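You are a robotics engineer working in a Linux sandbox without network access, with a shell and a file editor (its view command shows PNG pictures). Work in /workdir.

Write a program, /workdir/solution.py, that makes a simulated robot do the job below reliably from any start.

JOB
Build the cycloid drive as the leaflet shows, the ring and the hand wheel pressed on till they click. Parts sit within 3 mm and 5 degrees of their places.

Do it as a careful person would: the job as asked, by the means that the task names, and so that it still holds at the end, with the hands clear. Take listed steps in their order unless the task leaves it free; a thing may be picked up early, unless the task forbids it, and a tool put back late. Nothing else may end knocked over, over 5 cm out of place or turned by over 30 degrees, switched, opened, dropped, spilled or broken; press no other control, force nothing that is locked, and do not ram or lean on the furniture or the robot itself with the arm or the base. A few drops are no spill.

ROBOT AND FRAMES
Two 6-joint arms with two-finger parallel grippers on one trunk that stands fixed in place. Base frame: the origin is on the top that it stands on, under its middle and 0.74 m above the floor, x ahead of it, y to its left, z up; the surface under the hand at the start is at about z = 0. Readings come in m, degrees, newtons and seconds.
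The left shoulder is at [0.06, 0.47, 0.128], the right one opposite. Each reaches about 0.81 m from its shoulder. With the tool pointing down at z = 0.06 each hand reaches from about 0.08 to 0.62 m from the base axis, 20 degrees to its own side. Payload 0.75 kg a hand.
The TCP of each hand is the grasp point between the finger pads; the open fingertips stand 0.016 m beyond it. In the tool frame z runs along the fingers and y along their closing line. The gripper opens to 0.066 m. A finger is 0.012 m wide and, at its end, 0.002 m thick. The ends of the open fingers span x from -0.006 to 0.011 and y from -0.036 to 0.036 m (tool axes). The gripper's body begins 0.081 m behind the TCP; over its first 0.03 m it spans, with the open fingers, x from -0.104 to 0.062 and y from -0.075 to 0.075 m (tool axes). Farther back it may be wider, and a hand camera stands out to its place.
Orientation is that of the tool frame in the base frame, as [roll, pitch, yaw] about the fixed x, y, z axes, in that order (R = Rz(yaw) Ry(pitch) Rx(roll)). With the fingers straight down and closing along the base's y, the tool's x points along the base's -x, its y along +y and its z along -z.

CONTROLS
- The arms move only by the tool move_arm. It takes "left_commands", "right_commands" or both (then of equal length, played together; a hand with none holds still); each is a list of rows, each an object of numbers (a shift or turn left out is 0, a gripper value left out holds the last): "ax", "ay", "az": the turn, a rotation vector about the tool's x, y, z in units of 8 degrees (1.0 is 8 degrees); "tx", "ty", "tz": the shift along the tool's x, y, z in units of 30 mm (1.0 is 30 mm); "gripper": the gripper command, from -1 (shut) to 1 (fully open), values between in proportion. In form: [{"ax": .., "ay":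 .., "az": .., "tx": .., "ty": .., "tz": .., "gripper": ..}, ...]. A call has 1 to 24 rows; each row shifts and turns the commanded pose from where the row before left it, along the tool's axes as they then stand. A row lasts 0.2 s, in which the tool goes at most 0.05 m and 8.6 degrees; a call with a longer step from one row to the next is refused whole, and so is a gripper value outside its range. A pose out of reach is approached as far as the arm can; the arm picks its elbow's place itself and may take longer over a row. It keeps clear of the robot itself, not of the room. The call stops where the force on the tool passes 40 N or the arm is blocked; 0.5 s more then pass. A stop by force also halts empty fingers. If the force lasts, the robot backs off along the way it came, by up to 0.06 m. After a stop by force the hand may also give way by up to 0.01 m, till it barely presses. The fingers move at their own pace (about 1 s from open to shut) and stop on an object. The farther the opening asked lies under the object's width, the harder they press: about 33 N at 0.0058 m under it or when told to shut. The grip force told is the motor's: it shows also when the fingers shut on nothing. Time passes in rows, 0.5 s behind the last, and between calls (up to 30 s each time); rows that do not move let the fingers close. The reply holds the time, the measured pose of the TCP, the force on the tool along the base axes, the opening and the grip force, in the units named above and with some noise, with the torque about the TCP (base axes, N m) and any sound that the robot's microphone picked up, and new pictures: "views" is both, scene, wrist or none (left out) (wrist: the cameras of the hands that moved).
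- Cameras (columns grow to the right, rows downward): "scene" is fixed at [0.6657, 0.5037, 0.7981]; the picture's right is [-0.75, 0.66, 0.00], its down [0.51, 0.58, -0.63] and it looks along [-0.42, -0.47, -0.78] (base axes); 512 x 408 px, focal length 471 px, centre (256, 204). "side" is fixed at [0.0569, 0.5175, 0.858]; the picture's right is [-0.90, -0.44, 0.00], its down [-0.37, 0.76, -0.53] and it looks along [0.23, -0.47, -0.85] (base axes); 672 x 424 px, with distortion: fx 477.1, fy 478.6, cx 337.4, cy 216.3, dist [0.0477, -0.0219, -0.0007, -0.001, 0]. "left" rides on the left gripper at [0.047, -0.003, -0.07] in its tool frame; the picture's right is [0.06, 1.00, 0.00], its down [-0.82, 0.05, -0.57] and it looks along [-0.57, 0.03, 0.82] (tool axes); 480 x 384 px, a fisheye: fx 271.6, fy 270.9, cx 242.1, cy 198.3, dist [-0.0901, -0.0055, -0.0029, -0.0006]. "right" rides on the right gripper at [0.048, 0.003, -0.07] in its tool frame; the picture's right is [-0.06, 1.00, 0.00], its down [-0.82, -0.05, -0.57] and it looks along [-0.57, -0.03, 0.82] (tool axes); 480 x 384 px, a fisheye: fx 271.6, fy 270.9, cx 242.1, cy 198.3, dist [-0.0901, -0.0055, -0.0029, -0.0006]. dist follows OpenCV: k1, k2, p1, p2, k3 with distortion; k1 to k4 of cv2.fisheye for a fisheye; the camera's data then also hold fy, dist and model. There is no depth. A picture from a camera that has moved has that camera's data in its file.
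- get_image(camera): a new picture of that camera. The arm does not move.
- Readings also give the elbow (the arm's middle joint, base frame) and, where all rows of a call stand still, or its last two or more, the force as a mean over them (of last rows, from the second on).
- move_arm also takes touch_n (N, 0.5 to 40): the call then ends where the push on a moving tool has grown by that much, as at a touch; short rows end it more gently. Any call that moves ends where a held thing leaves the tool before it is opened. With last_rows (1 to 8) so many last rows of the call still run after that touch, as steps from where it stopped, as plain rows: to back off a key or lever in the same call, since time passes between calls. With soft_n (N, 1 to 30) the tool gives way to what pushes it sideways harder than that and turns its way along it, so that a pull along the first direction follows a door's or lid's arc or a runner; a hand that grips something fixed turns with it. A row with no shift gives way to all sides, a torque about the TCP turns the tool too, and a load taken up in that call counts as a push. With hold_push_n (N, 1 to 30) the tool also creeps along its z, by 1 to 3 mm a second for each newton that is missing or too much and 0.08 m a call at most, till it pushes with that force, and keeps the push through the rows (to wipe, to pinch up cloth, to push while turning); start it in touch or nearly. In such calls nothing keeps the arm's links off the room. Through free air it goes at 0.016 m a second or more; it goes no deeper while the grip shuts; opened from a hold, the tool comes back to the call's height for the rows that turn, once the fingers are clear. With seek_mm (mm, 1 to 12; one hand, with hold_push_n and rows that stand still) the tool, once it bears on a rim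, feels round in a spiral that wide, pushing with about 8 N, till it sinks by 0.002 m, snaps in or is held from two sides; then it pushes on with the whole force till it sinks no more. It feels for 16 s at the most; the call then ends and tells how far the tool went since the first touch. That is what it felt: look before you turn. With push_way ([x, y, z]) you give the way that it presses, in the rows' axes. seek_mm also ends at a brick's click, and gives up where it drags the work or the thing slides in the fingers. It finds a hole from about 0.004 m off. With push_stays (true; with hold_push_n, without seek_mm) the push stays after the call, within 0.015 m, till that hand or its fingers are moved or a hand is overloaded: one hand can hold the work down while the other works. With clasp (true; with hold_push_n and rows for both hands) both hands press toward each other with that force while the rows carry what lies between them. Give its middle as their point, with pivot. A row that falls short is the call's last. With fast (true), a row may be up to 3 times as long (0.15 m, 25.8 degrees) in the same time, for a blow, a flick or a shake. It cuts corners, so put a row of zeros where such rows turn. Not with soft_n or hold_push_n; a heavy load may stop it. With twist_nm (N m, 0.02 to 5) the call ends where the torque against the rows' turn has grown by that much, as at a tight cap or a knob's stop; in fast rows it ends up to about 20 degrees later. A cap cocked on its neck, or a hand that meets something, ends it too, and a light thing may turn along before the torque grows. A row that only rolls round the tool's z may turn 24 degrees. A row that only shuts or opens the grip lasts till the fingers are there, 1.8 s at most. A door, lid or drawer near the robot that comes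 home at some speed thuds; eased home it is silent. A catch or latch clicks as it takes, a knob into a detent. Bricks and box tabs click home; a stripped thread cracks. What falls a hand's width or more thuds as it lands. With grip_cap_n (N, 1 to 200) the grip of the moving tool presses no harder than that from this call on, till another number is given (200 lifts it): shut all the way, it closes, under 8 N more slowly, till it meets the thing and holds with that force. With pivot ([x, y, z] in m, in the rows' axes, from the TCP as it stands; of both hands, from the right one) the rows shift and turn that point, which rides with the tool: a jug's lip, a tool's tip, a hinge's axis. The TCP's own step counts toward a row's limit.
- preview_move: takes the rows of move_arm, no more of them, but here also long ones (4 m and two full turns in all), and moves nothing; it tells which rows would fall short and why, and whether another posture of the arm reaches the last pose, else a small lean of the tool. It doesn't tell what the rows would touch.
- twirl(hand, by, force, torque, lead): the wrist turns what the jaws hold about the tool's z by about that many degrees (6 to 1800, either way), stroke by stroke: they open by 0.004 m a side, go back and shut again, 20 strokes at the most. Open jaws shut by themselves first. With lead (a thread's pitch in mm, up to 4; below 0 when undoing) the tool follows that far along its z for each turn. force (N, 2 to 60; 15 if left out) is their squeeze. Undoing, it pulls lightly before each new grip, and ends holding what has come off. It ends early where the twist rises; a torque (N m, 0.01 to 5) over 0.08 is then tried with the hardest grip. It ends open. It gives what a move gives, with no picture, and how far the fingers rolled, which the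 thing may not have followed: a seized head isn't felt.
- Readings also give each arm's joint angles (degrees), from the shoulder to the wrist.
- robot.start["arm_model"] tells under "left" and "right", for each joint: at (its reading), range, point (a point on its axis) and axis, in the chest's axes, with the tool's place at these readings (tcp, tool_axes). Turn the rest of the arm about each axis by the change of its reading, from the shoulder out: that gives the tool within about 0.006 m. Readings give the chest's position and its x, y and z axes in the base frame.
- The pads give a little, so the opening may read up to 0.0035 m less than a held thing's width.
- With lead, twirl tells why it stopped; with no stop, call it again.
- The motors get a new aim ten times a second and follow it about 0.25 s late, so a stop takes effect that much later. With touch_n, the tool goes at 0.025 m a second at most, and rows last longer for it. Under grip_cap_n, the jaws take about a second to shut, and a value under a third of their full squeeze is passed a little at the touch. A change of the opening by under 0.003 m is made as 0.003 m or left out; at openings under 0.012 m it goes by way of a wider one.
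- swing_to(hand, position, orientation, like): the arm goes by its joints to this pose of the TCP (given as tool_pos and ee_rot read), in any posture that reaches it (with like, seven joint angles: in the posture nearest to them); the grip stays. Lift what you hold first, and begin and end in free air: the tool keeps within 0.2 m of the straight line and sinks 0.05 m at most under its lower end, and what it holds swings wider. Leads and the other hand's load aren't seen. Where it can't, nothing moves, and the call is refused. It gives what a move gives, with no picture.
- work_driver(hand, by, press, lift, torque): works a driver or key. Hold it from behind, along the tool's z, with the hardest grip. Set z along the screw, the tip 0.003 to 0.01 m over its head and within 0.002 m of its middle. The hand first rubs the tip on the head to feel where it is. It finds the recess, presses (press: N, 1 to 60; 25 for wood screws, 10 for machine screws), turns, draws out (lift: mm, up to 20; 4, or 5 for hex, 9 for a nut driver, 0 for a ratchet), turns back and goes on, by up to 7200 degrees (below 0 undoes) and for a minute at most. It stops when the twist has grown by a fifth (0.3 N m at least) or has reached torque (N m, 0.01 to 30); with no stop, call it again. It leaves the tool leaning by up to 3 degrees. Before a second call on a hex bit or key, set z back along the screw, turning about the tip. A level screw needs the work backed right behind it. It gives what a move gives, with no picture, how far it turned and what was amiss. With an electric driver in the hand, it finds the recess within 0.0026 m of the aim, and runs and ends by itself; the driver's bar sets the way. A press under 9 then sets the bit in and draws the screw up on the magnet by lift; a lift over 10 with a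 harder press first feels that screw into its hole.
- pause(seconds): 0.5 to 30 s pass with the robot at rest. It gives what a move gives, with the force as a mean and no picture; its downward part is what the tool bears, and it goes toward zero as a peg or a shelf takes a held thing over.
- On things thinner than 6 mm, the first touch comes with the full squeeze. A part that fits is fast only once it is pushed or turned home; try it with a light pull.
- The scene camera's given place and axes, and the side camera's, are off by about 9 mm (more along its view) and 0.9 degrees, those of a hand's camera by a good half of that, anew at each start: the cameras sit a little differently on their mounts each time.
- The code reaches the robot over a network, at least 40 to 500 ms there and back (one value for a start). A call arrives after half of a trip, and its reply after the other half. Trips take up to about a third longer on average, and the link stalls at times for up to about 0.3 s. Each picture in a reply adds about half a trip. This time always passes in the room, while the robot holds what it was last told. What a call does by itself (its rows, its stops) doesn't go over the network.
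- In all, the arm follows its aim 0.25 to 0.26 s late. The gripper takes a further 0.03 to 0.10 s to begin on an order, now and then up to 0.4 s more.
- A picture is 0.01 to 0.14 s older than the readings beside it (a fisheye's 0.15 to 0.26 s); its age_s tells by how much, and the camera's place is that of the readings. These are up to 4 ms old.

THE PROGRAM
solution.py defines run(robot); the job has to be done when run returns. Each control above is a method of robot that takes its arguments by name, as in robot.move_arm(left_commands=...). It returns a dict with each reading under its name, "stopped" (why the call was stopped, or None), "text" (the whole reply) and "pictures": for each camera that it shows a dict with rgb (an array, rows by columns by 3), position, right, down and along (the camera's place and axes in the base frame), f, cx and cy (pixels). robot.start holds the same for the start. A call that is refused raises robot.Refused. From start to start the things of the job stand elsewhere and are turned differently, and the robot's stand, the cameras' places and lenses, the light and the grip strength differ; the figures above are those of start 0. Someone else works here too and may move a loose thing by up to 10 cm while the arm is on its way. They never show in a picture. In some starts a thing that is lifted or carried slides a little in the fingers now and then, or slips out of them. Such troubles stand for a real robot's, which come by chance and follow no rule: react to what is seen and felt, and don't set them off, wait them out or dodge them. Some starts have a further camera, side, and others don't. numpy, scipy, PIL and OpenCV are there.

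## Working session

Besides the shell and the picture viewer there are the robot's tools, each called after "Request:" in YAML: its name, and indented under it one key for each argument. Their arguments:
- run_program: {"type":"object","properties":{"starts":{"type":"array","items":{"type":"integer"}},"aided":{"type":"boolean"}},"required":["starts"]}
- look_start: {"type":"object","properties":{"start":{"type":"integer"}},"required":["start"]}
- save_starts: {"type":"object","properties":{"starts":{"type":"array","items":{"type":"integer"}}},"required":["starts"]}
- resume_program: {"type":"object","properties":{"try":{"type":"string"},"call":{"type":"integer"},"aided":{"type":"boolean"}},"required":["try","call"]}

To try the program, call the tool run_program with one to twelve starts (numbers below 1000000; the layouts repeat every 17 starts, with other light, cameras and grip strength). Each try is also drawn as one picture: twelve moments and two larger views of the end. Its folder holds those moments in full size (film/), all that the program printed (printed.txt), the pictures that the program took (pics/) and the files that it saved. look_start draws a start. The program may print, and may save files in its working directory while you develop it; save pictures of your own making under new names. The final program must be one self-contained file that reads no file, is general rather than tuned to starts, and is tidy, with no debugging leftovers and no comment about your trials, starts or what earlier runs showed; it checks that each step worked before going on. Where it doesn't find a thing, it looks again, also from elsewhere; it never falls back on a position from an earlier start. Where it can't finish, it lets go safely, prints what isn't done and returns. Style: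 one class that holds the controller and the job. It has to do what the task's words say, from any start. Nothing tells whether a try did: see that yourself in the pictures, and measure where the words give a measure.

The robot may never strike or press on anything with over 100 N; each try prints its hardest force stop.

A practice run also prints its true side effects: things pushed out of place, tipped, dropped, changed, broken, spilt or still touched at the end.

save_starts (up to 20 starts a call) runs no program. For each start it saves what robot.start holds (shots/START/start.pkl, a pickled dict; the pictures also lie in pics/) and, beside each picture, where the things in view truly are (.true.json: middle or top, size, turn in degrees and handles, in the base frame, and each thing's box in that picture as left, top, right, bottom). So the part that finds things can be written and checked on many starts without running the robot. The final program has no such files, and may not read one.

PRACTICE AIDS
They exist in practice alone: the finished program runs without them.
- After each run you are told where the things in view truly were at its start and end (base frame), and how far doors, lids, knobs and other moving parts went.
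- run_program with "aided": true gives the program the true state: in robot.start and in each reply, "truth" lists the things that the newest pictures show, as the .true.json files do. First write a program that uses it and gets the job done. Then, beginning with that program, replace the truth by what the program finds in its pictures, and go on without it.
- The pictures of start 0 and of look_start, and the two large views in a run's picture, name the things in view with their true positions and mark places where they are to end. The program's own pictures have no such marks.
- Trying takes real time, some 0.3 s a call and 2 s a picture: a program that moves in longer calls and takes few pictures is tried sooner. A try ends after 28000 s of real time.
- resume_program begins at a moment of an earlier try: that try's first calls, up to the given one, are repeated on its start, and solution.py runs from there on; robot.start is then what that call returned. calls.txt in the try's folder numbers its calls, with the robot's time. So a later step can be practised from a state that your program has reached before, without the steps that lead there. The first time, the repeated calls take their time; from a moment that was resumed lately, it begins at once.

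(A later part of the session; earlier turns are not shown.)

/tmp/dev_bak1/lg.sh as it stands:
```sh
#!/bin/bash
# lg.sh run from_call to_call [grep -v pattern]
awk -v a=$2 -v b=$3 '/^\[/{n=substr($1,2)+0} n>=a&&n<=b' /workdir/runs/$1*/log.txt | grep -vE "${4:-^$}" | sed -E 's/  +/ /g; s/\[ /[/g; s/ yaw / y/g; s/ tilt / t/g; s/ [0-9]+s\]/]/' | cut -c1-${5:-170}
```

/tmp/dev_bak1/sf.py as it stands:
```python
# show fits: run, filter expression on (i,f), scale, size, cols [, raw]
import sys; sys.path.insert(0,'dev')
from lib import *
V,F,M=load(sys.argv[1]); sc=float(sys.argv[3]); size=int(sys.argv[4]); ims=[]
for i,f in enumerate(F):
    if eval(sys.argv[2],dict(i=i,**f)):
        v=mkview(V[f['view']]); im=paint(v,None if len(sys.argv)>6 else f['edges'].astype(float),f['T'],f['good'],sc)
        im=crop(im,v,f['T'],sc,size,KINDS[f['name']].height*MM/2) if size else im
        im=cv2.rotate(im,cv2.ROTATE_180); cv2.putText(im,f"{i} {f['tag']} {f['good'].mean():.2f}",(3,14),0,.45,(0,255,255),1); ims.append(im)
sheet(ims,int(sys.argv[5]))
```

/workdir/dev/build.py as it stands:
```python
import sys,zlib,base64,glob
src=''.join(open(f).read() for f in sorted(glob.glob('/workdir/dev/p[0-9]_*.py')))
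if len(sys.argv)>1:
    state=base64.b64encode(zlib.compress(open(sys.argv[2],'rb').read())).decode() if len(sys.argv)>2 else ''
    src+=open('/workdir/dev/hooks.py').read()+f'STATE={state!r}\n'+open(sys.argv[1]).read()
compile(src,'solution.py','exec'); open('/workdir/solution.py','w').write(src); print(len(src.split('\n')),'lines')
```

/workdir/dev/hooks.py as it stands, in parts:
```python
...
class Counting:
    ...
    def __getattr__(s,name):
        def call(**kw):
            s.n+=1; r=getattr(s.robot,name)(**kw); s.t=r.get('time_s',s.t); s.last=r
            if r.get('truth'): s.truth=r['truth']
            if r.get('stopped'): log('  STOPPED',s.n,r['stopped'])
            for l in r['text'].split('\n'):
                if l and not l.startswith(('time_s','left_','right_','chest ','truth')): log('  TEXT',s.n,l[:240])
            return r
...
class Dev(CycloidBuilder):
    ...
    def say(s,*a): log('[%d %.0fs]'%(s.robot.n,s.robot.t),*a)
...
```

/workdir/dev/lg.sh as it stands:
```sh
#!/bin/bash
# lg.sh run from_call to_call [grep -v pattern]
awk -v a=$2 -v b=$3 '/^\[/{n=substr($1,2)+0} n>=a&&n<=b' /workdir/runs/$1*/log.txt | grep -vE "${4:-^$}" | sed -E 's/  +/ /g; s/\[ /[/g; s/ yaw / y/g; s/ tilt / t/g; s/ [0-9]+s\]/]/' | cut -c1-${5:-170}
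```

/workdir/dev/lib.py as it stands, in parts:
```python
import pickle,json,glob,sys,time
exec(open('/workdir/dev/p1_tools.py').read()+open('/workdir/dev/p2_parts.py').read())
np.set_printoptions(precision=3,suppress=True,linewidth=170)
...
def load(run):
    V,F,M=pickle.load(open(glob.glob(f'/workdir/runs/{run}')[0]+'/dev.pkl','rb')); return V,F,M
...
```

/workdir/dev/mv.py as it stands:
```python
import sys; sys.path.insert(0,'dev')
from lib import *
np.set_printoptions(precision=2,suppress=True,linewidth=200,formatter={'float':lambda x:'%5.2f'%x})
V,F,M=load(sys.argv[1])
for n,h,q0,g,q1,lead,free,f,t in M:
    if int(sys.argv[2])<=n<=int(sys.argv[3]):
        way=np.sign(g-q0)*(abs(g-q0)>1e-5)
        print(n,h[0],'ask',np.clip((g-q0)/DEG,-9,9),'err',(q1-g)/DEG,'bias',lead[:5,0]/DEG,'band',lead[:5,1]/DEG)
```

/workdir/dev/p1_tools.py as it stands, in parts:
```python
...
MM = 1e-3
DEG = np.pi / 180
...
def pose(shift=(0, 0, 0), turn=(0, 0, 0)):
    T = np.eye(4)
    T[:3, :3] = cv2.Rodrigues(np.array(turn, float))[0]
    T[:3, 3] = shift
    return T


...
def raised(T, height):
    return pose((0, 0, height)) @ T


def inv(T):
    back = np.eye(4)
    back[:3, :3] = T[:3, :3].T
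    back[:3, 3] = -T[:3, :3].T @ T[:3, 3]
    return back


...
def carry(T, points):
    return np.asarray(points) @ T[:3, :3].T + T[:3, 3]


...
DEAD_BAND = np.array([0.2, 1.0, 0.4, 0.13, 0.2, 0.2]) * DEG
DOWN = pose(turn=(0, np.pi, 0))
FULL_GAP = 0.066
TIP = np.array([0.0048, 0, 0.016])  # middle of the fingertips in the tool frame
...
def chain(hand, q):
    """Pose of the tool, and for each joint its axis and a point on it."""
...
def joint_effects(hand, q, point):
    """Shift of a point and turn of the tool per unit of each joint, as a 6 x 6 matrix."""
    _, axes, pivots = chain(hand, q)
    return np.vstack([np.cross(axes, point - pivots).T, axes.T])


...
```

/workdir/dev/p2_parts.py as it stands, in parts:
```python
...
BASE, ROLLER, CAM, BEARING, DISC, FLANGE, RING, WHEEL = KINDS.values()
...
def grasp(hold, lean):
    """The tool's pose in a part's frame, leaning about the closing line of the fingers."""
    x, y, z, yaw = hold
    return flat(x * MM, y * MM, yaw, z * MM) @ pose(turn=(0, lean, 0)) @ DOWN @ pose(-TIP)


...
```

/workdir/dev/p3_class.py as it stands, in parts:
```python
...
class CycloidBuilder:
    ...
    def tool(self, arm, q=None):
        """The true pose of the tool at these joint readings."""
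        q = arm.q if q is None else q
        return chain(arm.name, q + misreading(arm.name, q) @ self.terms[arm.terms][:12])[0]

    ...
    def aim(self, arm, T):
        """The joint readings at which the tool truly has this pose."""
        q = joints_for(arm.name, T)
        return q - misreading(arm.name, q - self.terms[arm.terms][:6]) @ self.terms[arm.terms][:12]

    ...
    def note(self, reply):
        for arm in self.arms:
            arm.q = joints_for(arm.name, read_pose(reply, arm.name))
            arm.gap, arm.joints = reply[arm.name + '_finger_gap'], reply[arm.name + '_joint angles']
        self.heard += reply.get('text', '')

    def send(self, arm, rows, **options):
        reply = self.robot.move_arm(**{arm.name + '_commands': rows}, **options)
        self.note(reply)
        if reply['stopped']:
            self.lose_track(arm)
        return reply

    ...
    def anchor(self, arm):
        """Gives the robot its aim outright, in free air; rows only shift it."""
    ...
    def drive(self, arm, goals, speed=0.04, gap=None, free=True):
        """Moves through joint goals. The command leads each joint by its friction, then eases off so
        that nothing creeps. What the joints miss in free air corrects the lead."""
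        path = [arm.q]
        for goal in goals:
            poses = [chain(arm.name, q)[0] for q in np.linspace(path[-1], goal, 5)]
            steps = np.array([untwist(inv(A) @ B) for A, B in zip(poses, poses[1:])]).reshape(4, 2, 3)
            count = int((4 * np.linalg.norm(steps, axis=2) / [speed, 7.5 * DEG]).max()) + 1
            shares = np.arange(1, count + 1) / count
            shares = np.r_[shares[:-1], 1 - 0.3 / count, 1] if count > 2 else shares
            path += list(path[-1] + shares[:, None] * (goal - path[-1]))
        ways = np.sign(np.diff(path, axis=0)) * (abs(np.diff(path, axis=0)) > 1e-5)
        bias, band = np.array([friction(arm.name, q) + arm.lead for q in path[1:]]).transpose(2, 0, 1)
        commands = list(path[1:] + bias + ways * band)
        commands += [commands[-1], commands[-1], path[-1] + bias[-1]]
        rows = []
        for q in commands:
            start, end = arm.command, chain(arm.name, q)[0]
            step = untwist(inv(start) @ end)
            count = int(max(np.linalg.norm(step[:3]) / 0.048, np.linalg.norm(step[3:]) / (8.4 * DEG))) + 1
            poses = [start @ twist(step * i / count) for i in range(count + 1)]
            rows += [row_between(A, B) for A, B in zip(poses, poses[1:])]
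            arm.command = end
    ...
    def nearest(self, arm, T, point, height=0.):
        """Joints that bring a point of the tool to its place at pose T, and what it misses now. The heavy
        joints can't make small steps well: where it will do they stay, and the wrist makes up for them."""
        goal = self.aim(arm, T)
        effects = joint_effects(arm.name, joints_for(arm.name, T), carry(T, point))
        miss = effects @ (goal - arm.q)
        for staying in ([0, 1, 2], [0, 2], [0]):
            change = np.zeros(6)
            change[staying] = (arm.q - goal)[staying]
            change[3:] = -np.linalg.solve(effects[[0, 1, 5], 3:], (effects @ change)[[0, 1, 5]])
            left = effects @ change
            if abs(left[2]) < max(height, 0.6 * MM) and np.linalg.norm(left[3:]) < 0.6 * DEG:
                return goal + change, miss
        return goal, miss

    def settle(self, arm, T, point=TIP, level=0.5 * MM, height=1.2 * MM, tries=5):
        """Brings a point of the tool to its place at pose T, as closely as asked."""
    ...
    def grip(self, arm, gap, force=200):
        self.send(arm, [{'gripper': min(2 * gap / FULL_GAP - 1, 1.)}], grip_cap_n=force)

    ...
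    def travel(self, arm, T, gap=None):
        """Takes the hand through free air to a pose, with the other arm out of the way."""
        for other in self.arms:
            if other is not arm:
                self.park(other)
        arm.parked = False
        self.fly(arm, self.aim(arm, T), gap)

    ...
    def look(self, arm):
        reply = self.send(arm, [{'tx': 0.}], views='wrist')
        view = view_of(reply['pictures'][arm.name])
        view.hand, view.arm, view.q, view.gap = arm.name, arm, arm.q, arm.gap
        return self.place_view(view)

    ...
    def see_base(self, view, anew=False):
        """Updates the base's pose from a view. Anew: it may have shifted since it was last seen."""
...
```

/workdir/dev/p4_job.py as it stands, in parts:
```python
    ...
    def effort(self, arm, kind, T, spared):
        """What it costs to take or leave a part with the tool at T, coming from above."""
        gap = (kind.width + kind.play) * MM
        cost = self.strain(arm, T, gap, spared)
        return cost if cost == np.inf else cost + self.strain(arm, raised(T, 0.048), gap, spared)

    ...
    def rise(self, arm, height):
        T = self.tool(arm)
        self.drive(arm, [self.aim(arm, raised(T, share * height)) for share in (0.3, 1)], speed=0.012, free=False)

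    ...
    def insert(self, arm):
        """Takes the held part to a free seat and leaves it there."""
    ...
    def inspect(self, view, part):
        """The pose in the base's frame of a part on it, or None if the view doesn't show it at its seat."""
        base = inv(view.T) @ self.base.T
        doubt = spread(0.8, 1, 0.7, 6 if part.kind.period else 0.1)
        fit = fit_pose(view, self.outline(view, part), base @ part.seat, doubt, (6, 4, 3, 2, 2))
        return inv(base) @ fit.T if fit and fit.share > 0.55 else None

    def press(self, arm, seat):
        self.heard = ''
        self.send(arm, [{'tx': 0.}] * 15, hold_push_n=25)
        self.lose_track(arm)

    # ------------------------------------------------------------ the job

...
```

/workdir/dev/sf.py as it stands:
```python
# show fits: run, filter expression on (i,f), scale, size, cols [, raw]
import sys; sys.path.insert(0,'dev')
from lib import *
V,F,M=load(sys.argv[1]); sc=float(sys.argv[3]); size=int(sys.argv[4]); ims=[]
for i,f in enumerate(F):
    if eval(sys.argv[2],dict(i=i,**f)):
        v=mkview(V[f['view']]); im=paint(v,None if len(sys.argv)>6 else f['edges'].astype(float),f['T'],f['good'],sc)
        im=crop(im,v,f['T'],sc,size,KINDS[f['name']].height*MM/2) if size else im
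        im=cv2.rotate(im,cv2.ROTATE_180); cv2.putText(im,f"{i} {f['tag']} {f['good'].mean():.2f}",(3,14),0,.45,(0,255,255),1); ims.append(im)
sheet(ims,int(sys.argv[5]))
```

```bash
cd /workdir; dev/lg.sh 013 0 999 "acc base" 220 | head -120
```

```text
[2] PICK ring left cost 0.5 [231.9 193.3 9. ] y17.9 t0.0 lean 0 to [278. -19. 29.]
 TEXT 3 right joints allow a turn about the tool's z of: [170.0, -170.0]
 TEXT 4 left joints allow a turn about the tool's z of: [180.0, -170.0]
 TEXT 5 left joints allow a turn about the tool's z of: [180.0, -170.0]
[5] fit#0 acc ring v0 0.91/427 d [0.57 1.6 0.99 0.02 -0.28 -1.18] [232.5 192.9 10. ] y17.5 t0.3 TRUE [233. 194. 9.] y-86.0 t0
 TEXT 6 left joints allow a turn about the tool's z of: [180.0, -170.0]
[6] settle True 1 [-0.33 0.56 0.38] [0.02 0.18 -0.02]
 TEXT 7 left joints allow a turn about the tool's z of: [180.0, -170.0]
[7] fit#1 acc ring v1 0.89/405 d [-0.16 0.23 0.92 0.04 -0.17 -0.02] [232.2 193.1 9.9] y17.5 t0.2 TRUE [233. 194. 9.] y-86.0 t0
 TEXT 8 left joints allow a turn about the tool's z of: [180.0, -170.0]
 TEXT 9 left joints allow a turn about the tool's z of: [180.0, -170.0]
[9] settle True 1 [0.52 -0.78 1.76] [-0.29 0.03 0.12]
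 TEXT 10 left joints allow a turn about the tool's z of: [180.0, -170.0]
 TEXT 11 left joints allow a turn about the tool's z of: [180.0, -170.0]
[11] settle True 2 [0.37 -0.57 -0.31] [-0.34 -0.07 -0.22]
 TEXT 12 left joints allow a turn about the tool's z of: [180.0, -170.0]
[12] fit#2 acc ring v2 0.87/323 d [0.1 0.11 0.7 0.13 -0.18 0.04] [232.4 193.2 9.7] y17.5 t0.2 TRUE [233. 194. 9.] y-86.0 t0
 TEXT 13 left joints allow a turn about the tool's z of: [180.0, -170.0]
 TEXT 14 left joints allow a turn about the tool's z of: [180.0, -170.0]
[14] fit#3 held ring v3 0.88/292 d [0.24 -0.21 -0.03 0.2 0.09 0.73] [232.7 193.2 9.7] y18.3 t0.3 TRUE [234. 194. 9.] y-85.0 t0
 TEXT 15 left joints allow a turn about the tool's z of: [170.0, -170.0]
[15] picked True 0.0165
 TEXT 16 left joints allow a turn about the tool's z of: [280.0, -70.0]
 TEXT 17 left joints allow a turn about the tool's z of: [280.0, -70.0]
[17] fit#4 held ring v4 0.82/291 d [0.04 0.09 -0.01 -0.24 0.03 -0.05] [277. -19.9 61.6] y102.6 t0.3 TRUE [277. -19. 60.] y-1.0 t0
 TEXT 18 left joints allow a turn about the tool's z of: [280.0, -70.0]
 TEXT 19 left joints allow a turn about the tool's z of: [280.0, -70.0]
 TEXT 20 left joints allow a turn about the tool's z of: [280.0, -70.0]
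 TEXT 21 left joints allow a turn about the tool's z of: [280.0, -70.0]
[21] settle True 4 [-0.61 0.36 0.1 ] [-0.06 0.32 0.02]
 TEXT 22 left joints allow a turn about the tool's z of: [280.0, -70.0]
[22] fit#6 held ring v5 0.84/292 d [-0.01 -0.07 0.07 0.18 0.02 -0.05] [279.2 -17.4 39.4] y102.4 t0.5 TRUE [279. -17. 38.] y-1.0 t0
 TEXT 23 left joints allow a turn about the tool's z of: [280.0, -70.0]
[23] settle True 1 [0.03 0.32 -0.32] [-0.05 0.56 0.35]
 TEXT 24 left joints allow a turn about the tool's z of: [280.0, -70.0]
[24] lower ring push 5: [-0.2 0.6 -5.5] y-0.0 t0.5 [-0.7, 0.6, 0.1]
 TEXT 25 left joints allow a turn about the tool's z of: [280.0, -70.0]
[25] fit#8 held ring v6 0.79/290 d [0.05 0.03 0.26 -0.14 -0.05 0.07] [278.4 -19. 31. ] y102.6 t0.4 TRUE [278. -18. 30.] y-1.0 t0
[25] CHECKPOINT
 TEXT 26 left joints allow a turn about the tool's z of: [280.0, -70.0]
[26] press 8 [-1.0, 1.7, 7.3] [-1.91, 3.56, 7.66] [0. 0.2 1.6] y0.2 t0.5 ['stopped', 'text', 'time_s', 'left_tool_pos', 'left_ee_rot', 'left_force', 'left_mean force', 'left_wrist_torque', 'left_finger_gap', 'left_finger
 TEXT 27 left joints allow a turn about the tool's z of: [280.0, -70.0]
[27] fit#10 held ring v7 0.76/288 d [0.01 -0.11 0.45 -0.38 0.52 -0.07] [278.4 -19.1 30.8] y102.6 t1.0 TRUE [278. -19. 29.] y-1.0 t1
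 TEXT 28 left joints allow a turn about the tool's z of: [280.0, -70.0]
[28] press 15 [-5.0, 9.7, 16.3] [-4.32, 8.17, 14.28] [-0.1 0. 1.2] y0.1 t1.0 
 TEXT 29 left joints allow a turn about the tool's z of: [280.0, -70.0]
[29] fit#11 held ring v8 0.77/284 d [-0. -0.02 0.81 -0.5 0.44 0.1 ] [278.6 -19.2 30.7] y102.7 t1.7 TRUE [278. -19. 27.] y-1.0 t2
 TEXT 30 left joints allow a turn about the tool's z of: [280.0, -70.0]
[30] press 22 [-5.9, 13.6, 22.0] [-6.57, 13.04, 20.96] [-0.2 -0. 2.1] y0.2 t1.9 
 TEXT 31 left joints allow a turn about the tool's z of: [280.0, -70.0]
[31] fit#12 held ring v9 0.80/281 d [-0.01 0. 0.66 -0.33 0.64 -0.16] [278.6 -19.3 31.3] y102.5 t2.8 TRUE [278. -19. 26.] y-1.0 t3
 TEXT 32 left joints allow a turn about the tool's z of: [280.0, -70.0]
[32] press 30 [-10.4, 21.2, 29.5] [-9.27, 19.54, 28.65] [-0.2 0.1 2.6] y-0.0 t2.9 
 TEXT 33 left joints allow a turn about the tool's z of: [280.0, -70.0]
[33] fit#13 held ring v10 0.78/274 d [-0.03 -0.08 1.16 -0.87 1.08 0.17] [278.5 -19.3 32.4] y102.6 t4.4 TRUE [278. -19. 25.] y-1.0 t4
 TEXT 34 left joints allow a turn about the tool's z of: [280.0, -70.0]
 TEXT 35 left joints allow a turn about the tool's z of: [280.0, -70.0]
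 TEXT 36 left joints allow a turn about the tool's z of: [280.0, -70.0]
 TEXT 37 left joints allow a turn about the tool's z of: [280.0, -70.0]
[37] fit#15 insp ring v11 0.87/370 d [0.23 0.4 2.27 0.19 0. 0.07] [278.4 -18.9 30.7] y102.4 t0.2 TRUE [278. -18. 30.] y-1.0 t0
[37] INSPECT ring [0.2 0.4 2.3] y0.1 t0.2
[37] CHECKPOINT
[37] PICK wheel left cost 0.1 [146.6 -14.9 0. ] y5.7 t0.0 lean 0 to [279. -19. 39.]
 TEXT 38 left joints allow a turn about the tool's z of: [230.0, -110.0]
 TEXT 40 left joints allow a turn about the tool's z of: [230.0, -110.0]
[40] fit#16 acc wheel v12 0.90/96 d [0.2 -0.15 0.19 -0.06 -0.07 4.78] [146.8 -15.1 0.2] y4.8 t0.1 TRUE [147. -14. 0.] y117.0 t0
 TEXT 41 left joints allow a turn about the tool's z of: [230.0, -110.0]
[41] settle True 1 [0.62 -0.83 1.28] [-0.13 0.22 -0.07]
 TEXT 42 left joints allow a turn about the tool's z of: [230.0, -110.0]
[42] fit#17 acc wheel v13 0.92/96 d [-0.11 -0.13 0.24 0. -0.01 0.03] [146.7 -15.2 0.2] y4.8 t0.0 TRUE [147. -14. 0.] y117.0 t0
 TEXT 43 left joints allow a turn about the tool's z of: [230.0, -110.0]
 TEXT 44 left joints allow a turn about the tool's z of: [230.0, -110.0]
[44] settle True 1 [0.05 -0.56 1.61] [0.05 0.6 -0.2 ]
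 TEXT 45 left joints allow a turn about the tool's z of: [230.0, -110.0]
 TEXT 46 left joints allow a turn about the tool's z of: [230.0, -110.0]
[46] settle True 2 [0.74 -0.28 0.73] [-0.14 -0.09 -0.13]
 TEXT 47 left joints allow a turn about the tool's z of: [230.0, -110.0]
[47] fit#18 acc wheel v14 0.89/96 d [-0.55 -0.15 -0.11 -0.01 0.01 0.04] [146.2 -15.4 -0.1] y4.8 t0.0 TRUE [147. -14. 0.] y117.0 t0
 TEXT 48 left joints allow a turn about the tool's z of: [230.0, -110.0]
 TEXT 49 left joints allow a turn about the tool's z of: [230.0, -110.0]
[49] fit#19 held wheel v15 0.73/92 d [0.11 -0.07 0.08 0.02 -0.06 -0.13] [146.4 -15.4 0.1] y4.7 t0.0 TRUE [146. -14. 0.] y117.0 t0
 TEXT 50 left joints allow a turn about the tool's z of: [230.0, -110.0]
[50] picked True 0.0375
 TEXT 51 left joints allow a turn about the tool's z of: [260.0, -80.0]
 TEXT 52 left joints allow a turn about the tool's z of: [260.0, -80.0]
[52] fit#20 held wheel v16 0.75/91 d [0.3 0.11 -0.18 -0.16 -0.4 -0.14] [278.8 -18.9 65.8] y50.8 t0.6 TRUE [279. -18. 65.] y163.0 t0
 TEXT 53 left joints allow a turn about the tool's z of: [270.0, -80.0]
 TEXT 54 left joints allow a turn about the tool's z of: [270.0, -80.0]
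 TEXT 55 left joints allow a turn about the tool's z of: [270.0, -80.0]
 TEXT 56 left joints allow a turn about the tool's z of: [270.0, -80.0]
 TEXT 57 left joints allow a turn about the tool's z of: [270.0, -80.0]
[57] settle False 5 [0.44 -0.42 -2.08] [0.08 0.6 -0.19]
 TEXT 58 left joints allow a turn about the tool's z of: [270.0, -80.0]
[58] fit#22 held wheel v17 0.64/91 d [0.13 0.04 -0.28 -0.28 -0.23 0.04] [277.7 -25.2 53.8] y50.8 t0.2 TRUE [277. -25. 53.] y163.0 t1
 TEXT 59 left joints allow a turn about the tool's z of: [270.0, -80.0]
[59] settle True 1 [0.08 -0.03 0.18] [0.12 0.32 0.14]
 TEXT 60 left joints allow a turn about the tool's z of: [270.0, -80.0]
[60] lower wheel push 5: [-0.9 -1.5 -1.3] y-0.0 t0.6 [0.1, -0.1, 1.1]
 TEXT 61 left joints allow a turn about the tool's z of: [270.0, -80.0]
[61] lower wheel push 9: [-1.2 -2.1 -1.2] y-0.0 t0.8 [-1.2, 1.9, 3.5]
 TEXT 62 left joints allow a turn about the tool's z of: [270.0, -80.0]
 TEXT 63 left joints allow a turn about the tool's z of: [270.0, -80.0]
[63] settle True 1 [-0.1 -0.56 0.38] [-0.19 0.27 -0.05]
 TEXT 64 left joints allow a turn about the tool's z of: [270.0, -80.0]
[64] fit#24 held wheel v18 0.68/91 d [-0.04 -0. 0.01 1.08 -0.19 0.36] [277.5 -25.5 56.7] y51.3 t1.0 TRUE [277. -25. 56.] y163.0 t1
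 TEXT 65 left joints allow a turn about the tool's z of: [260.0, -80.0]
 TEXT 66 left joints allow a turn about the tool's z of: [270.0, -80.0]
 TEXT 67 left joints allow a turn about the tool's z of: [260.0, -80.0]
 TEXT 68 left joints allow a turn about the tool's z of: [260.0, -80.0]
 TEXT 69 left joints allow a turn about the tool's z of: [260.0, -80.0]
[69] settle False 5 [0.73 -0.49 -2.19] [0.01 0.08 0.03]
 TEXT 70 left joints allow a turn about the tool's z of: [260.0, -80.0]
[70] lower wheel push 5: [-0.4 -1.5 -1.2] y0.0 t0.4 [-0.7, 1.5, 1.8]
 TEXT 71 left joints allow a turn about the tool's z of: [260.0, -80.0]
[71] lower wheel push 9: [-0.7 -1.8 -1.2] y0.0 t0.6 [0.9, -1.3, 7.9]
 TEXT 72 left joints allow a turn about the tool's z of: [260.0, -80.0]
 TEXT 73 left joints allow a turn about the tool's z of: [260.0, -80.0]
 TEXT 74 left joints allow a turn about the tool's z of: [260.0, -80.0]
[74] settle True 2 [0.2 -0.62 -0.56] [-0.26 0.16 0.13]
 TEXT 75 left joints allow a turn about the tool's z of: [260.0, -80.0]
```

```bash
cd /workdir; sed -i "s/'chest ','truth'))/'chest ','truth')) and 'joints allow' not in l/" dev/hooks.py; dev/lg.sh 013 50 999 "joints allow|held wheel" 190 | cut -c1-200; python dev/mv.py 013_start1 51 62 | cut -c1-90; python dev/sf.py 013_start1 "i in (13,20,22,24) or i>=len(F)-2" 3 500 3 2>/dev/null || python dev/sf.py 013_start1 "i in (13,20,22,24,28,30,31,32,33) and tag!='acc'" 3 500 3
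```

```text
[50] picked True 0.0375
[52] fit#21 acc base v16 0.93/160 d [-5.53 -2.38 1.02 -0.1 0.04 0.07] [277.2 -24.9 1. ] y50.9 t0.1 TRUE [277. -24. 0.] y51.0 t0
[57] settle False 5 [0.44 -0.42 -2.08] [0.08 0.6 -0.19]
[58] fit#23 acc base v17 0.90/169 d [0.05 -0.35 1.24 -0.1 -0.03 -0. ] [277.6 -24.9 1.2] y50.9 t0.1 TRUE [277. -24. 0.] y51.0 t0
[59] settle True 1 [0.08 -0.03 0.18] [0.12 0.32 0.14]
[60] lower wheel push 5: [-0.9 -1.5 -1.3] y-0.0 t0.6 [0.1, -0.1, 1.1]
[61] lower wheel push 9: [-1.2 -2.1 -1.2] y-0.0 t0.8 [-1.2, 1.9, 3.5]
[63] settle True 1 [-0.1 -0.56 0.38] [-0.19 0.27 -0.05]
[64] fit#25 acc base v18 0.89/173 d [-0.03 -0.18 1.1 -0.1 -0.04 0.02] [277.6 -24.9 1.1] y51.0 t0.1 TRUE [277. -24. 0.] y51.0 t0
[69] settle False 5 [0.73 -0.49 -2.19] [0.01 0.08 0.03]
[70] lower wheel push 5: [-0.4 -1.5 -1.2] y0.0 t0.4 [-0.7, 1.5, 1.8]
[71] lower wheel push 9: [-0.7 -1.8 -1.2] y0.0 t0.6 [0.9, -1.3, 7.9]
[74] settle True 2 [0.2 -0.62 -0.56] [-0.26 0.16 0.13]
[75] fit#27 acc base v19 0.91/174 d [0.07 0.34 1.12 -0.04 -0.02 0.01] [277.3 -24.6 1.1] y51.0 t0.0 TRUE [277. -24. 0.] y51.0 t0
[75] settle True 0 [0.04 -0.22 -1.19] [-0.11 0.42 0.13]
[76] lower wheel push 5: [0.2 -0.4 -6.1] y0.1 t0.3 [-1.3, 1.3, -1.2]
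[77] fit#29 acc base v20 0.88/164 d [-0.05 0.14 0.88 -0.05 -0.08 -0.04] [277.3 -24.7 0.9] y50.9 t0.1 TRUE [277. -24. 0.] y51.0 t0
[77] CHECKPOINT
[80] press 15 [-3.4, 7.9, 14.1] [-3.34, 7.56, 14.67] [-0.5 -1.5 0.3] y0.2 t1.0 
 TEXT 81 heard: snap
[82] press 22 [-5.8, 12.9, 21.2] [-6.28, 12.46, 20.07] [-0.9 -1.8 -0.9] y0.1 t1.3 
[84] press 30 [-9.4, 18.8, 30.2] [-8.71, 17.43, 27.81] [-1.2 -2.4 -2.8] y-0.0 t1.8 
[89] fit#34 acc base v25 0.89/204 d [0.01 -0.33 0.82 -0.07 -0.03 0.07] [277.6 -24.9 0.8] y51.0 t0.1 TRUE [277. -25. 0.] y51.0 t0
[89] fit#35 insp wheel v25 0.42/96 d [0.22 0.21 0.48 0.06 -0.26 1.05] [277.5 -24.5 40.3] y52.0 t0.3 TRUE [277. -24. 40.] y164.0 t0
[89] INSPECT wheel None
[89] CHECKPOINT
51 l ask [ 9.00  7.74 -9.00 -0.05  9.00 -9.00] err [-0.04 -0.12 -0.09  0.05  0.25 -0.06] b
53 l ask [ 0.00  1.64 -1.06 -1.01 -0.48 -0.08] err [ 0.04 -0.10 -0.09 -0.00  0.22 -0.08] b
54 l ask [ 0.00  0.10  0.00 -0.09 -0.12  0.12] err [-0.02 -0.10  0.06 -0.00 -0.04 -0.13] b
55 l ask [ 0.00  0.00  0.00  0.04  0.01  0.11] err [ 0.00  0.00  0.00 -0.04 -0.01 -0.11] b
56 l ask [ 0.00  0.00  0.00  0.04  0.01  0.11] err [ 0.01  0.01 -0.03 -0.04  0.02 -0.10] b
57 l ask [ 0.00  0.10  0.00  0.02 -0.01  0.11] err [ 0.00  0.56 -0.54  0.05  0.30  0.18] b
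59 l ask [ 0.00 -0.31  0.00 -0.02  0.18 -0.15] err [-0.00  0.27 -0.42  0.02  0.38 -0.15] b
60 l ask [ 0.00 -0.00  1.57 -0.02 -1.81  0.17] err [-0.01 -0.25 -0.26 -0.03 -0.06  0.02] b
61 l ask [ 0.00  0.40  0.76  0.05 -0.60 -0.02] err [ 0.00 -0.43 -0.71 -0.04  0.38  0.02] b
62 l ask [ 0.00 -0.16 -0.68  0.00  0.83 -0.01] err [ 0.02  0.10 -0.47  0.01  0.17  0.04] b
```

View /workdir/dev/g.png

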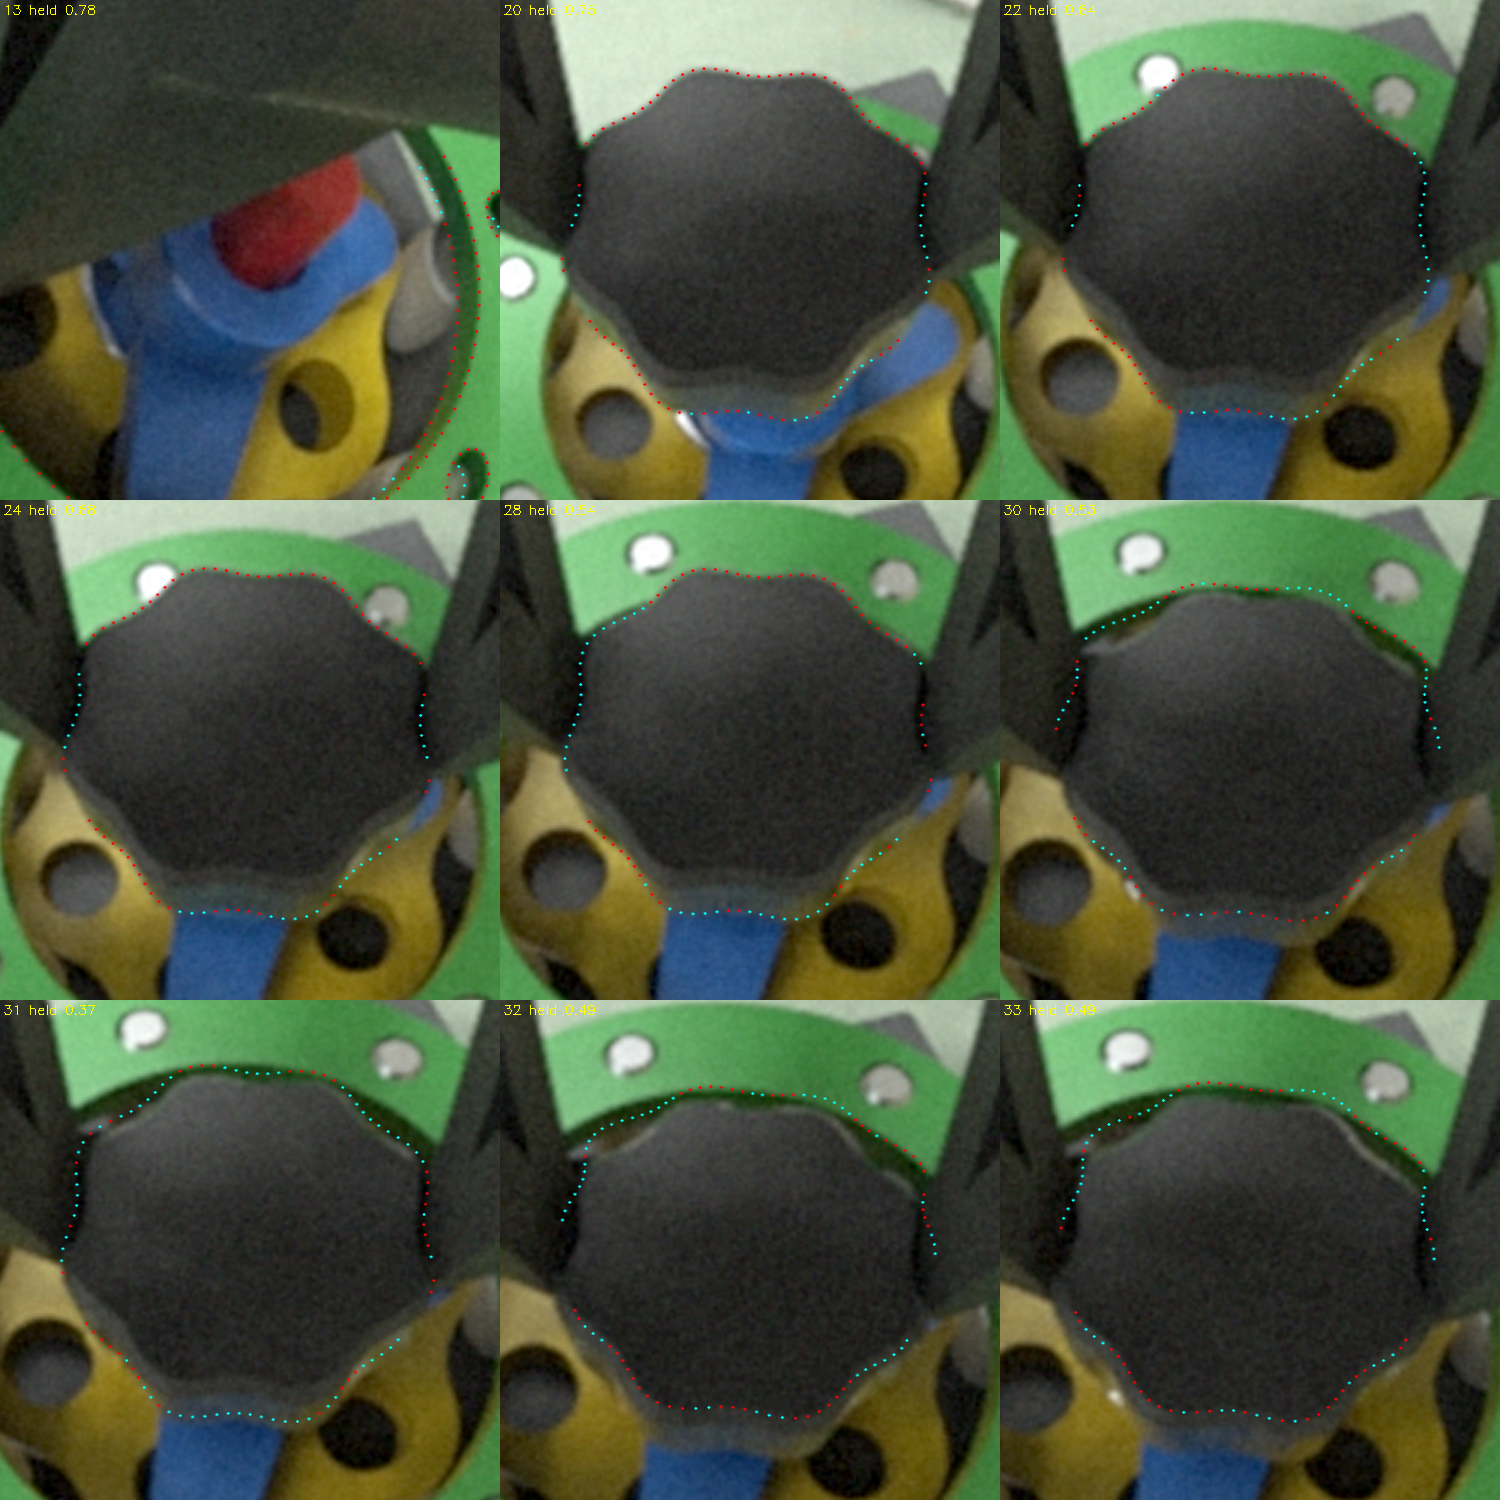

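```bash
cd /workdir; python - <<'EOF'
import sys; sys.path.insert(0,'dev')
from lib import *
V,F,M=load('013_start1'); last=None
for i,v in enumerate(V):
    t={x['name']:x for x in v['truth']}
    s=[(n[:5],t[n]['yaw'],t[n]['centre'],t[n]['foot_top_z'],t[n]['tilt']) for n in ('drive base','pin ring','hand wheel') if n in t]
    print(i,v['call'],v['T'][:3,3].round(3),s)
for m in M:
    if 33<m[0]<53: print(m[0],m[1],chain(m[1],m[4])[0][:3,3],m[7])
EOF
```

```text
0 5 [0.236 0.251 0.137] [('drive', 51.0, [0.278, -0.018, 0.018], [0.0, 0.036], 0), ('pin r', -86.0, [0.233, 0.194, 0.012], [0.009, 0.015], 0), ('hand ', 117.0, [0.147, -0.014, 0.009], [0.0, 0.018], 0)]
1 7 [0.237 0.251 0.105] [('drive', 51.0, [0.278, -0.018, 0.018], [0.0, 0.036], 0), ('pin r', -86.0, [0.233, 0.194, 0.012], [0.009, 0.015], 0), ('hand ', 117.0, [0.147, -0.014, 0.009], [0.0, 0.018], 0)]
2 12 [0.237 0.251 0.092] [('drive', 51.0, [0.278, -0.018, 0.018], [0.0, 0.036], 0), ('pin r', -86.0, [0.233, 0.194, 0.012], [0.009, 0.015], 0), ('hand ', 117.0, [0.147, -0.014, 0.009], [0.0, 0.018], 0)]
3 14 [0.237 0.251 0.092] [('drive', 51.0, [0.278, -0.018, 0.018], [0.0, 0.036], 0), ('pin r', -85.0, [0.234, 0.194, 0.012], [0.009, 0.015], 0), ('hand ', 117.0, [0.147, -0.014, 0.009], [0.0, 0.018], 0)]
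4 17 [ 0.22  -0.01   0.144] [('drive', 51.0, [0.278, -0.018, 0.018], [0.0, 0.036], 0), ('pin r', -1.0, [0.277, -0.019, 0.063], [0.06, 0.067], 0), ('hand ', 117.0, [0.147, -0.014, 0.009], [0.0, 0.018], 0)]
5 22 [ 0.222 -0.007  0.122] [('drive', 51.0, [0.278, -0.018, 0.018], [0.0, 0.036], 0), ('pin r', -1.0, [0.279, -0.017, 0.041], [0.038, 0.045], 0), ('hand ', 117.0, [0.147, -0.014, 0.009], [0.0, 0.018], 0)]
6 25 [ 0.222 -0.009  0.113] [('drive', 51.0, [0.278, -0.018, 0.018], [0.0, 0.036], 0), ('pin r', -1.0, [0.278, -0.018, 0.033], [0.03, 0.036], 0), ('hand ', 117.0, [0.147, -0.014, 0.009], [0.0, 0.018], 0)]
7 27 [ 0.222 -0.008  0.112] [('drive', 51.0, [0.278, -0.018, 0.018], [0.0, 0.036], 0), ('pin r', -1.0, [0.278, -0.019, 0.033], [0.029, 0.037], 1), ('hand ', 117.0, [0.147, -0.014, 0.009], [0.0, 0.018], 0)]
8 29 [ 0.222 -0.008  0.111] [('drive', 51.0, [0.278, -0.018, 0.018], [0.0, 0.036], 0), ('pin r', -1.0, [0.278, -0.019, 0.033], [0.027, 0.038], 2), ('hand ', 117.0, [0.147, -0.014, 0.009], [0.0, 0.018], 0)]
9 31 [ 0.222 -0.008  0.111] [('drive', 51.0, [0.278, -0.018, 0.018], [0.0, 0.036], 0), ('pin r', -1.0, [0.278, -0.019, 0.033], [0.026, 0.04], 3), ('hand ', 117.0, [0.147, -0.014, 0.009], [0.0, 0.018], 0)]
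10 33 [ 0.221 -0.007  0.111] [('drive', 51.0, [0.278, -0.018, 0.018], [0.0, 0.036], 0), ('pin r', -1.0, [0.278, -0.019, 0.034], [0.025, 0.043], 4), ('hand ', 117.0, [0.147, -0.014, 0.009], [0.0, 0.018], 0)]
11 37 [ 0.224 -0.012  0.129] [('drive', 51.0, [0.278, -0.019, 0.018], [0.0, 0.036], 0), ('pin r', -1.0, [0.278, -0.018, 0.033], [0.03, 0.036], 0), ('hand ', 117.0, [0.147, -0.014, 0.009], [0.0, 0.018], 0)]
12 40 [ 0.112 -0.01   0.118] [('drive', 51.0, [0.277, -0.024, 0.018], [0.0, 0.036], 0), ('pin r', -1.0, [0.277, -0.024, 0.033], [0.03, 0.036], 0), ('hand ', 117.0, [0.147, -0.014, 0.009], [0.0, 0.018], 0)]
13 42 [ 0.111 -0.006  0.108] [('drive', 51.0, [0.277, -0.024, 0.018], [0.0, 0.036], 0), ('pin r', -1.0, [0.277, -0.024, 0.033], [0.03, 0.036], 0), ('hand ', 117.0, [0.147, -0.014, 0.009], [0.0, 0.018], 0)]
14 47 [ 0.11  -0.006  0.091] [('drive', 51.0, [0.277, -0.024, 0.018], [0.0, 0.036], 0), ('pin r', -1.0, [0.277, -0.024, 0.033], [0.03, 0.036], 0), ('hand ', 117.0, [0.147, -0.014, 0.009], [0.0, 0.018], 0)]
15 49 [ 0.111 -0.006  0.091] [('drive', 51.0, [0.277, -0.024, 0.018], [0.0, 0.036], 0), ('pin r', -1.0, [0.277, -0.024, 0.033], [0.03, 0.036], 0), ('hand ', 117.0, [0.146, -0.014, 0.009], [0.0, 0.018], 0)]
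16 52 [ 0.247 -0.038  0.157] [('drive', 51.0, [0.277, -0.024, 0.018], [0.0, 0.036], 0), ('pin r', -1.0, [0.277, -0.024, 0.033], [0.03, 0.036], 0), ('hand ', 163.0, [0.279, -0.018, 0.074], [0.065, 0.083], 0)]
17 58 [ 0.247 -0.044  0.146] [('drive', 51.0, [0.277, -0.024, 0.018], [0.0, 0.036], 0), ('pin r', -1.0, [0.277, -0.024, 0.033], [0.03, 0.036], 0), ('hand ', 163.0, [0.277, -0.025, 0.062], [0.053, 0.072], 1)]
18 64 [ 0.247 -0.044  0.149] [('drive', 51.0, [0.277, -0.024, 0.018], [0.0, 0.036], 0), ('pin r', -1.0, [0.277, -0.024, 0.033], [0.03, 0.036], 0), ('hand ', 163.0, [0.277, -0.025, 0.066], [0.056, 0.075], 1)]
19 75 [ 0.246 -0.042  0.147] [('drive', 51.0, [0.277, -0.024, 0.018], [0.0, 0.036], 0), ('pin r', -1.0, [0.277, -0.024, 0.033], [0.03, 0.036], 0), ('hand ', 163.0, [0.277, -0.025, 0.064], [0.054, 0.073], 1)]
20 77 [ 0.246 -0.042  0.139] [('drive', 51.0, [0.277, -0.024, 0.018], [0.0, 0.036], 0), ('pin r', -1.0, [0.277, -0.024, 0.033], [0.03, 0.036], 0), ('hand ', 163.0, [0.277, -0.024, 0.056], [0.047, 0.066], 1)]
21 79 [ 0.246 -0.042  0.134] [('drive', 51.0, [0.277, -0.024, 0.018], [0.0, 0.036], 0), ('pin r', -1.0, [0.277, -0.024, 0.033], [0.03, 0.036], 0), ('hand ', 163.0, [0.278, -0.026, 0.05], [0.041, 0.06], 2)]
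22 81 [ 0.246 -0.042  0.132] [('drive', 51.0, [0.277, -0.024, 0.018], [0.0, 0.036], 0), ('pin r', -1.0, [0.277, -0.024, 0.033], [0.03, 0.036], 0), ('hand ', 163.0, [0.278, -0.025, 0.049], [0.039, 0.058], 2)]
23 83 [ 0.245 -0.042  0.131] [('drive', 51.0, [0.277, -0.024, 0.018], [0.0, 0.036], 0), ('pin r', -1.0, [0.277, -0.024, 0.033], [0.03, 0.036], 0), ('hand ', 163.0, [0.278, -0.026, 0.049], [0.04, 0.058], 0)]
24 85 [ 0.246 -0.042  0.129] [('drive', 51.0, [0.277, -0.025, 0.018], [0.0, 0.036], 0), ('pin r', -1.0, [0.277, -0.024, 0.033], [0.03, 0.036], 0), ('hand ', 163.0, [0.278, -0.026, 0.049], [0.04, 0.058], 1)]
25 89 [ 0.247 -0.046  0.162] [('drive', 51.0, [0.277, -0.025, 0.018], [0.0, 0.036], 0), ('pin r', -1.0, [0.277, -0.024, 0.033], [0.03, 0.036], 0), ('hand ', 164.0, [0.277, -0.024, 0.049], [0.04, 0.058], 0)]
35 left [0.257 0.01  0.058] [0.3, -0.1, -7.4]
38 left [ 0.151 -0.024  0.05 ] [-0.7, -2.3, 0.2]
41 left [ 0.149 -0.021  0.04 ] [-0.6, 0.1, 0.0]
44 left [ 0.148 -0.021  0.037] [-1.0, 2.2, -0.7]
45 left [ 0.149 -0.021  0.021] [0.1, -2.8, -0.4]
46 left [ 0.149 -0.02   0.023] [-0.5, 1.0, -0.9]
50 left [ 0.15  -0.022  0.068] [0.5, -3.2, -0.7]
51 left [ 0.281 -0.021  0.089] [0.3, 0.7, -0.3]
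```

```bash
cd /workdir; python - <<'EOF'
def sub(path,old,new,count=1):
    s=open(path).read(); assert old in s,(path,old[:60]); open(path,'w').write(s.replace(old,new,count))
p1,p2,p3,p4='dev/p1_tools.py','dev/p2_parts.py','dev/p3_class.py','dev/p4_job.py'
sub(p1,"DOWN = pose(","STIFFNESS = np.array([43, 265, 227, 10.4, 37, 10.4])   # of the motors, in N m per radian\nLAG = np.array([0.13, 0.08, 0.08, 0.17, 0.18, 0.17]) - 0.08     # seconds by which joints trail the quickest\nDOWN = pose(")
sub(p3,"        path = [arm.q]\n","        path, ways = [arm.q], []\n")
sub(p3,'''            path += list(path[-1] + shares[:, None] * (goal - path[-1]))
        ways = np.sign(np.diff(path, axis=0)) * (abs(np.diff(path, axis=0)) > 1e-5)
''','''            change = goal - path[-1]
            path += list(path[-1] + shares[:, None] * change)
            ways += [np.sign(change) * (abs(change) > 0.04 * DEG)] * len(shares)
''')
sub(p3,'''        commands = list(path[1:] + bias + ways * band)
''','''        commands = path[1:] + bias + ways * band
        commands[:-1] += (np.diff(path, axis=0)[:-1] / 0.2 * LAG).clip(-DEG, DEG)
        commands = list(commands)
''')
sub(p3,"abs(left[2]) < max(height, 0.6 * MM)","abs(left[2]) < max(0.8 * height, 0.5 * MM)")
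sub(p3,"self.heard += reply.get('text', '')","self.heard += ''.join(line for line in reply.get('text', '').split('\\n') if line.startswith('heard'))")
s=open(p4).read(); a=s.index('    def press('); b=s.index('    # ------------------------------------------------------------ the job')
s=s[:a]+'''    def press(self, arm):
        """Pushes straight down, harder and harder, till something clicks. Tells whether it did."""
        self.heard = ''
        for force in (6, 11, 16, 21, 26, 31):
            levers = joint_effects(arm.name, arm.q, carry(chain(arm.name, arm.q)[0], TIP))[2]
            self.drive(arm, [arm.q - force * levers / STIFFNESS], speed=0.004, free=False)
            self.send(arm, [{'tx': 0.}])
            self.pressed(arm, force)
            clicked = 'snap' in self.heard or 'click' in self.heard
            if clicked:
                break
        self.drive(arm, [arm.q], free=False)
        return clicked

'''+s[b:]
open(p4,'w').write(s)
EOF
cat > dev/e5.py <<'EOF'
def experiment(d):
    arm=d.arms[0]; d.anchor(arm)
    def pressed(arm,f): d.say('press',f,d.robot.last[arm.name+'_force'],d.robot.last.get(arm.name+'_mean force'),arm.gap,d.robot.last[arm.name+'_finger_force'],(carry(inv(d.base.T)@d.tool(arm),TIP)*1e3).round(1))
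    d.pressed=pressed
    opts=[d.base.T@grasp((0,0,29.5,y*DEG),0) for y in range(30,390,60)]
    T=min(opts,key=lambda T:d.effort(arm,RING,T,[d.base]))
    d.drive(arm,[d.aim(arm,raised(d.tool(arm),0.04))])
    d.travel(arm,raised(T,0.045),0.057); d.see_base(d.look(arm),True)
    d.settle(arm,raised(T,0.012),level=1*MM); d.settle(arm,T,level=0.8*MM,height=0.8*MM)
    d.grip(arm,FULL_GAP); pressed(arm,0); d.look(arm)
    d.say('clicked',d.press(arm)); d.look(arm); d.grip(arm,0.056); d.rise(arm,0.05); d.grip(arm,FULL_GAP)
    v=d.look(arm); d.see_base(v,True); d.inspect(v,d.built[-1])
    T=raised(T,0.06); d.travel(arm,T)
    for speed in (0.005,0.0007,0.005,0.0007):
        E=[]
        for i in range(8):
            d.settle(arm,T,level=1*MM,tries=2); G=raised(T,-0.008); d.drive(arm,[d.nearest(arm,G,TIP)[0]],speed=speed,free=False)
            E.append((carry(d.tool(arm),TIP)-carry(G,TIP))*1e3)
        d.say('NOISE',speed,np.mean(E,0),np.std(E,0))
    for n,eps in ((1,1e-4),(22,1e-4),(1,1e-2),(22,1e-2),(22,0.)):
        E=[]
        for i in range(8):
            q=arm.q; d.send(arm,[{'tz':eps*(-1)**(k+i)} for k in range(n)]); E.append((arm.q-q)/DEG)
        d.say('NOISE tiny',n,eps,np.sqrt(np.mean(np.square(E),0)))
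EOF
python dev/build.py dev/e5.py runs/013_start1/state_37.pkl; head -3 runs/013_start1/calls.txt; tail -2 runs/013_start1/calls.txt
```

```text
1527 lines
1 0.9 s move_arm
2 2.0 s move_arm
3 6.8 s move_arm
717 1258.7 s move_arm
718 1259.7 s move_arm
```

Request:
resume_program:
  try: "013_start1"
  call: 666
  aided: true

```text
start 1: the program ran to its end; ended at 1528 s after 153 calls; force stops 0; side effects: none; picture: runs/014_start1/film.png
truly, at the start (base frame, m): drive base middle [0.278, -0.018, 0.018], turned 51.0 degrees; roller middle [0.109, -0.188, 0.009], turned 3.0 degrees; roller middle [0.347, 0.108, 0.009], turned -60.0 degrees; roller middle [0.081, -0.118, 0.009], turned -47.0 degrees; roller middle [0.257, 0.309, 0.009], turned -53.0 degrees; roller middle [0.122, 0.142, 0.009], turned -126.0 degrees; roller middle [0.04, 0.304, 0.009], turned 176.0 degrees; roller middle [-0.025, 0.327, 0.009], turned -63.0 degrees; eccentric cam middle [0.355, -0.241, 0.021], turned 163.0 degrees; cam bearing middle [0.115, 0.064, 0.005], turned -158.0 degrees; lobed disc middle [0.224, -0.196, 0.014], turned -108.0 degrees; output flange middle [-0.051, -0.3, 0.014], turned 45.0 degrees; pin ring middle [0.233, 0.194, 0.012], turned -86.0 degrees; hand wheel middle [0.147, -0.014, 0.009], turned 117.0 degrees; leaflet middle [0.488, -0.081, 0.133], turned -90.0 degrees; disc rest middle [0.224, -0.196, 0.005], turned -108.0 degrees
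truly, at the end (base frame, m): drive base middle [0.278, -0.019, 0.018], turned 51.0 degrees; roller middle [0.306, -0.054, 0.019], turned 149.0 degrees; roller middle [0.238, -0.037, 0.019], turned -156.0 degrees; roller middle [0.268, -0.063, 0.019], turned 124.0 degrees; roller middle [0.238, 0.001, 0.019], turned -64.0 degrees; roller middle [0.269, 0.025, 0.019], turned -117.0 degrees; roller middle [0.307, 0.016, 0.019], turned 49.0 degrees; roller middle [0.039, 0.392, 0.009], turned -66.0 degrees; eccentric cam middle [0.28, -0.016, 0.031], turned 59.0 degrees; cam bearing middle [0.281, -0.016, 0.015], turned 122.0 degrees; lobed disc middle [0.28, -0.016, 0.015], turned -10.0 degrees; output flange middle [0.284, -0.023, 0.025], turned 51.0 degrees; pin ring middle [0.278, -0.019, 0.031], turned -1.0 degrees; hand wheel middle [0.147, -0.014, 0.009], turned 117.0 degrees; leaflet middle [0.488, -0.081, 0.133], turned -90.0 degrees; disc rest middle [0.224, -0.196, 0.005], turned -108.0 degrees
calls 153 t 1528.0 real 282 cpu 2
```

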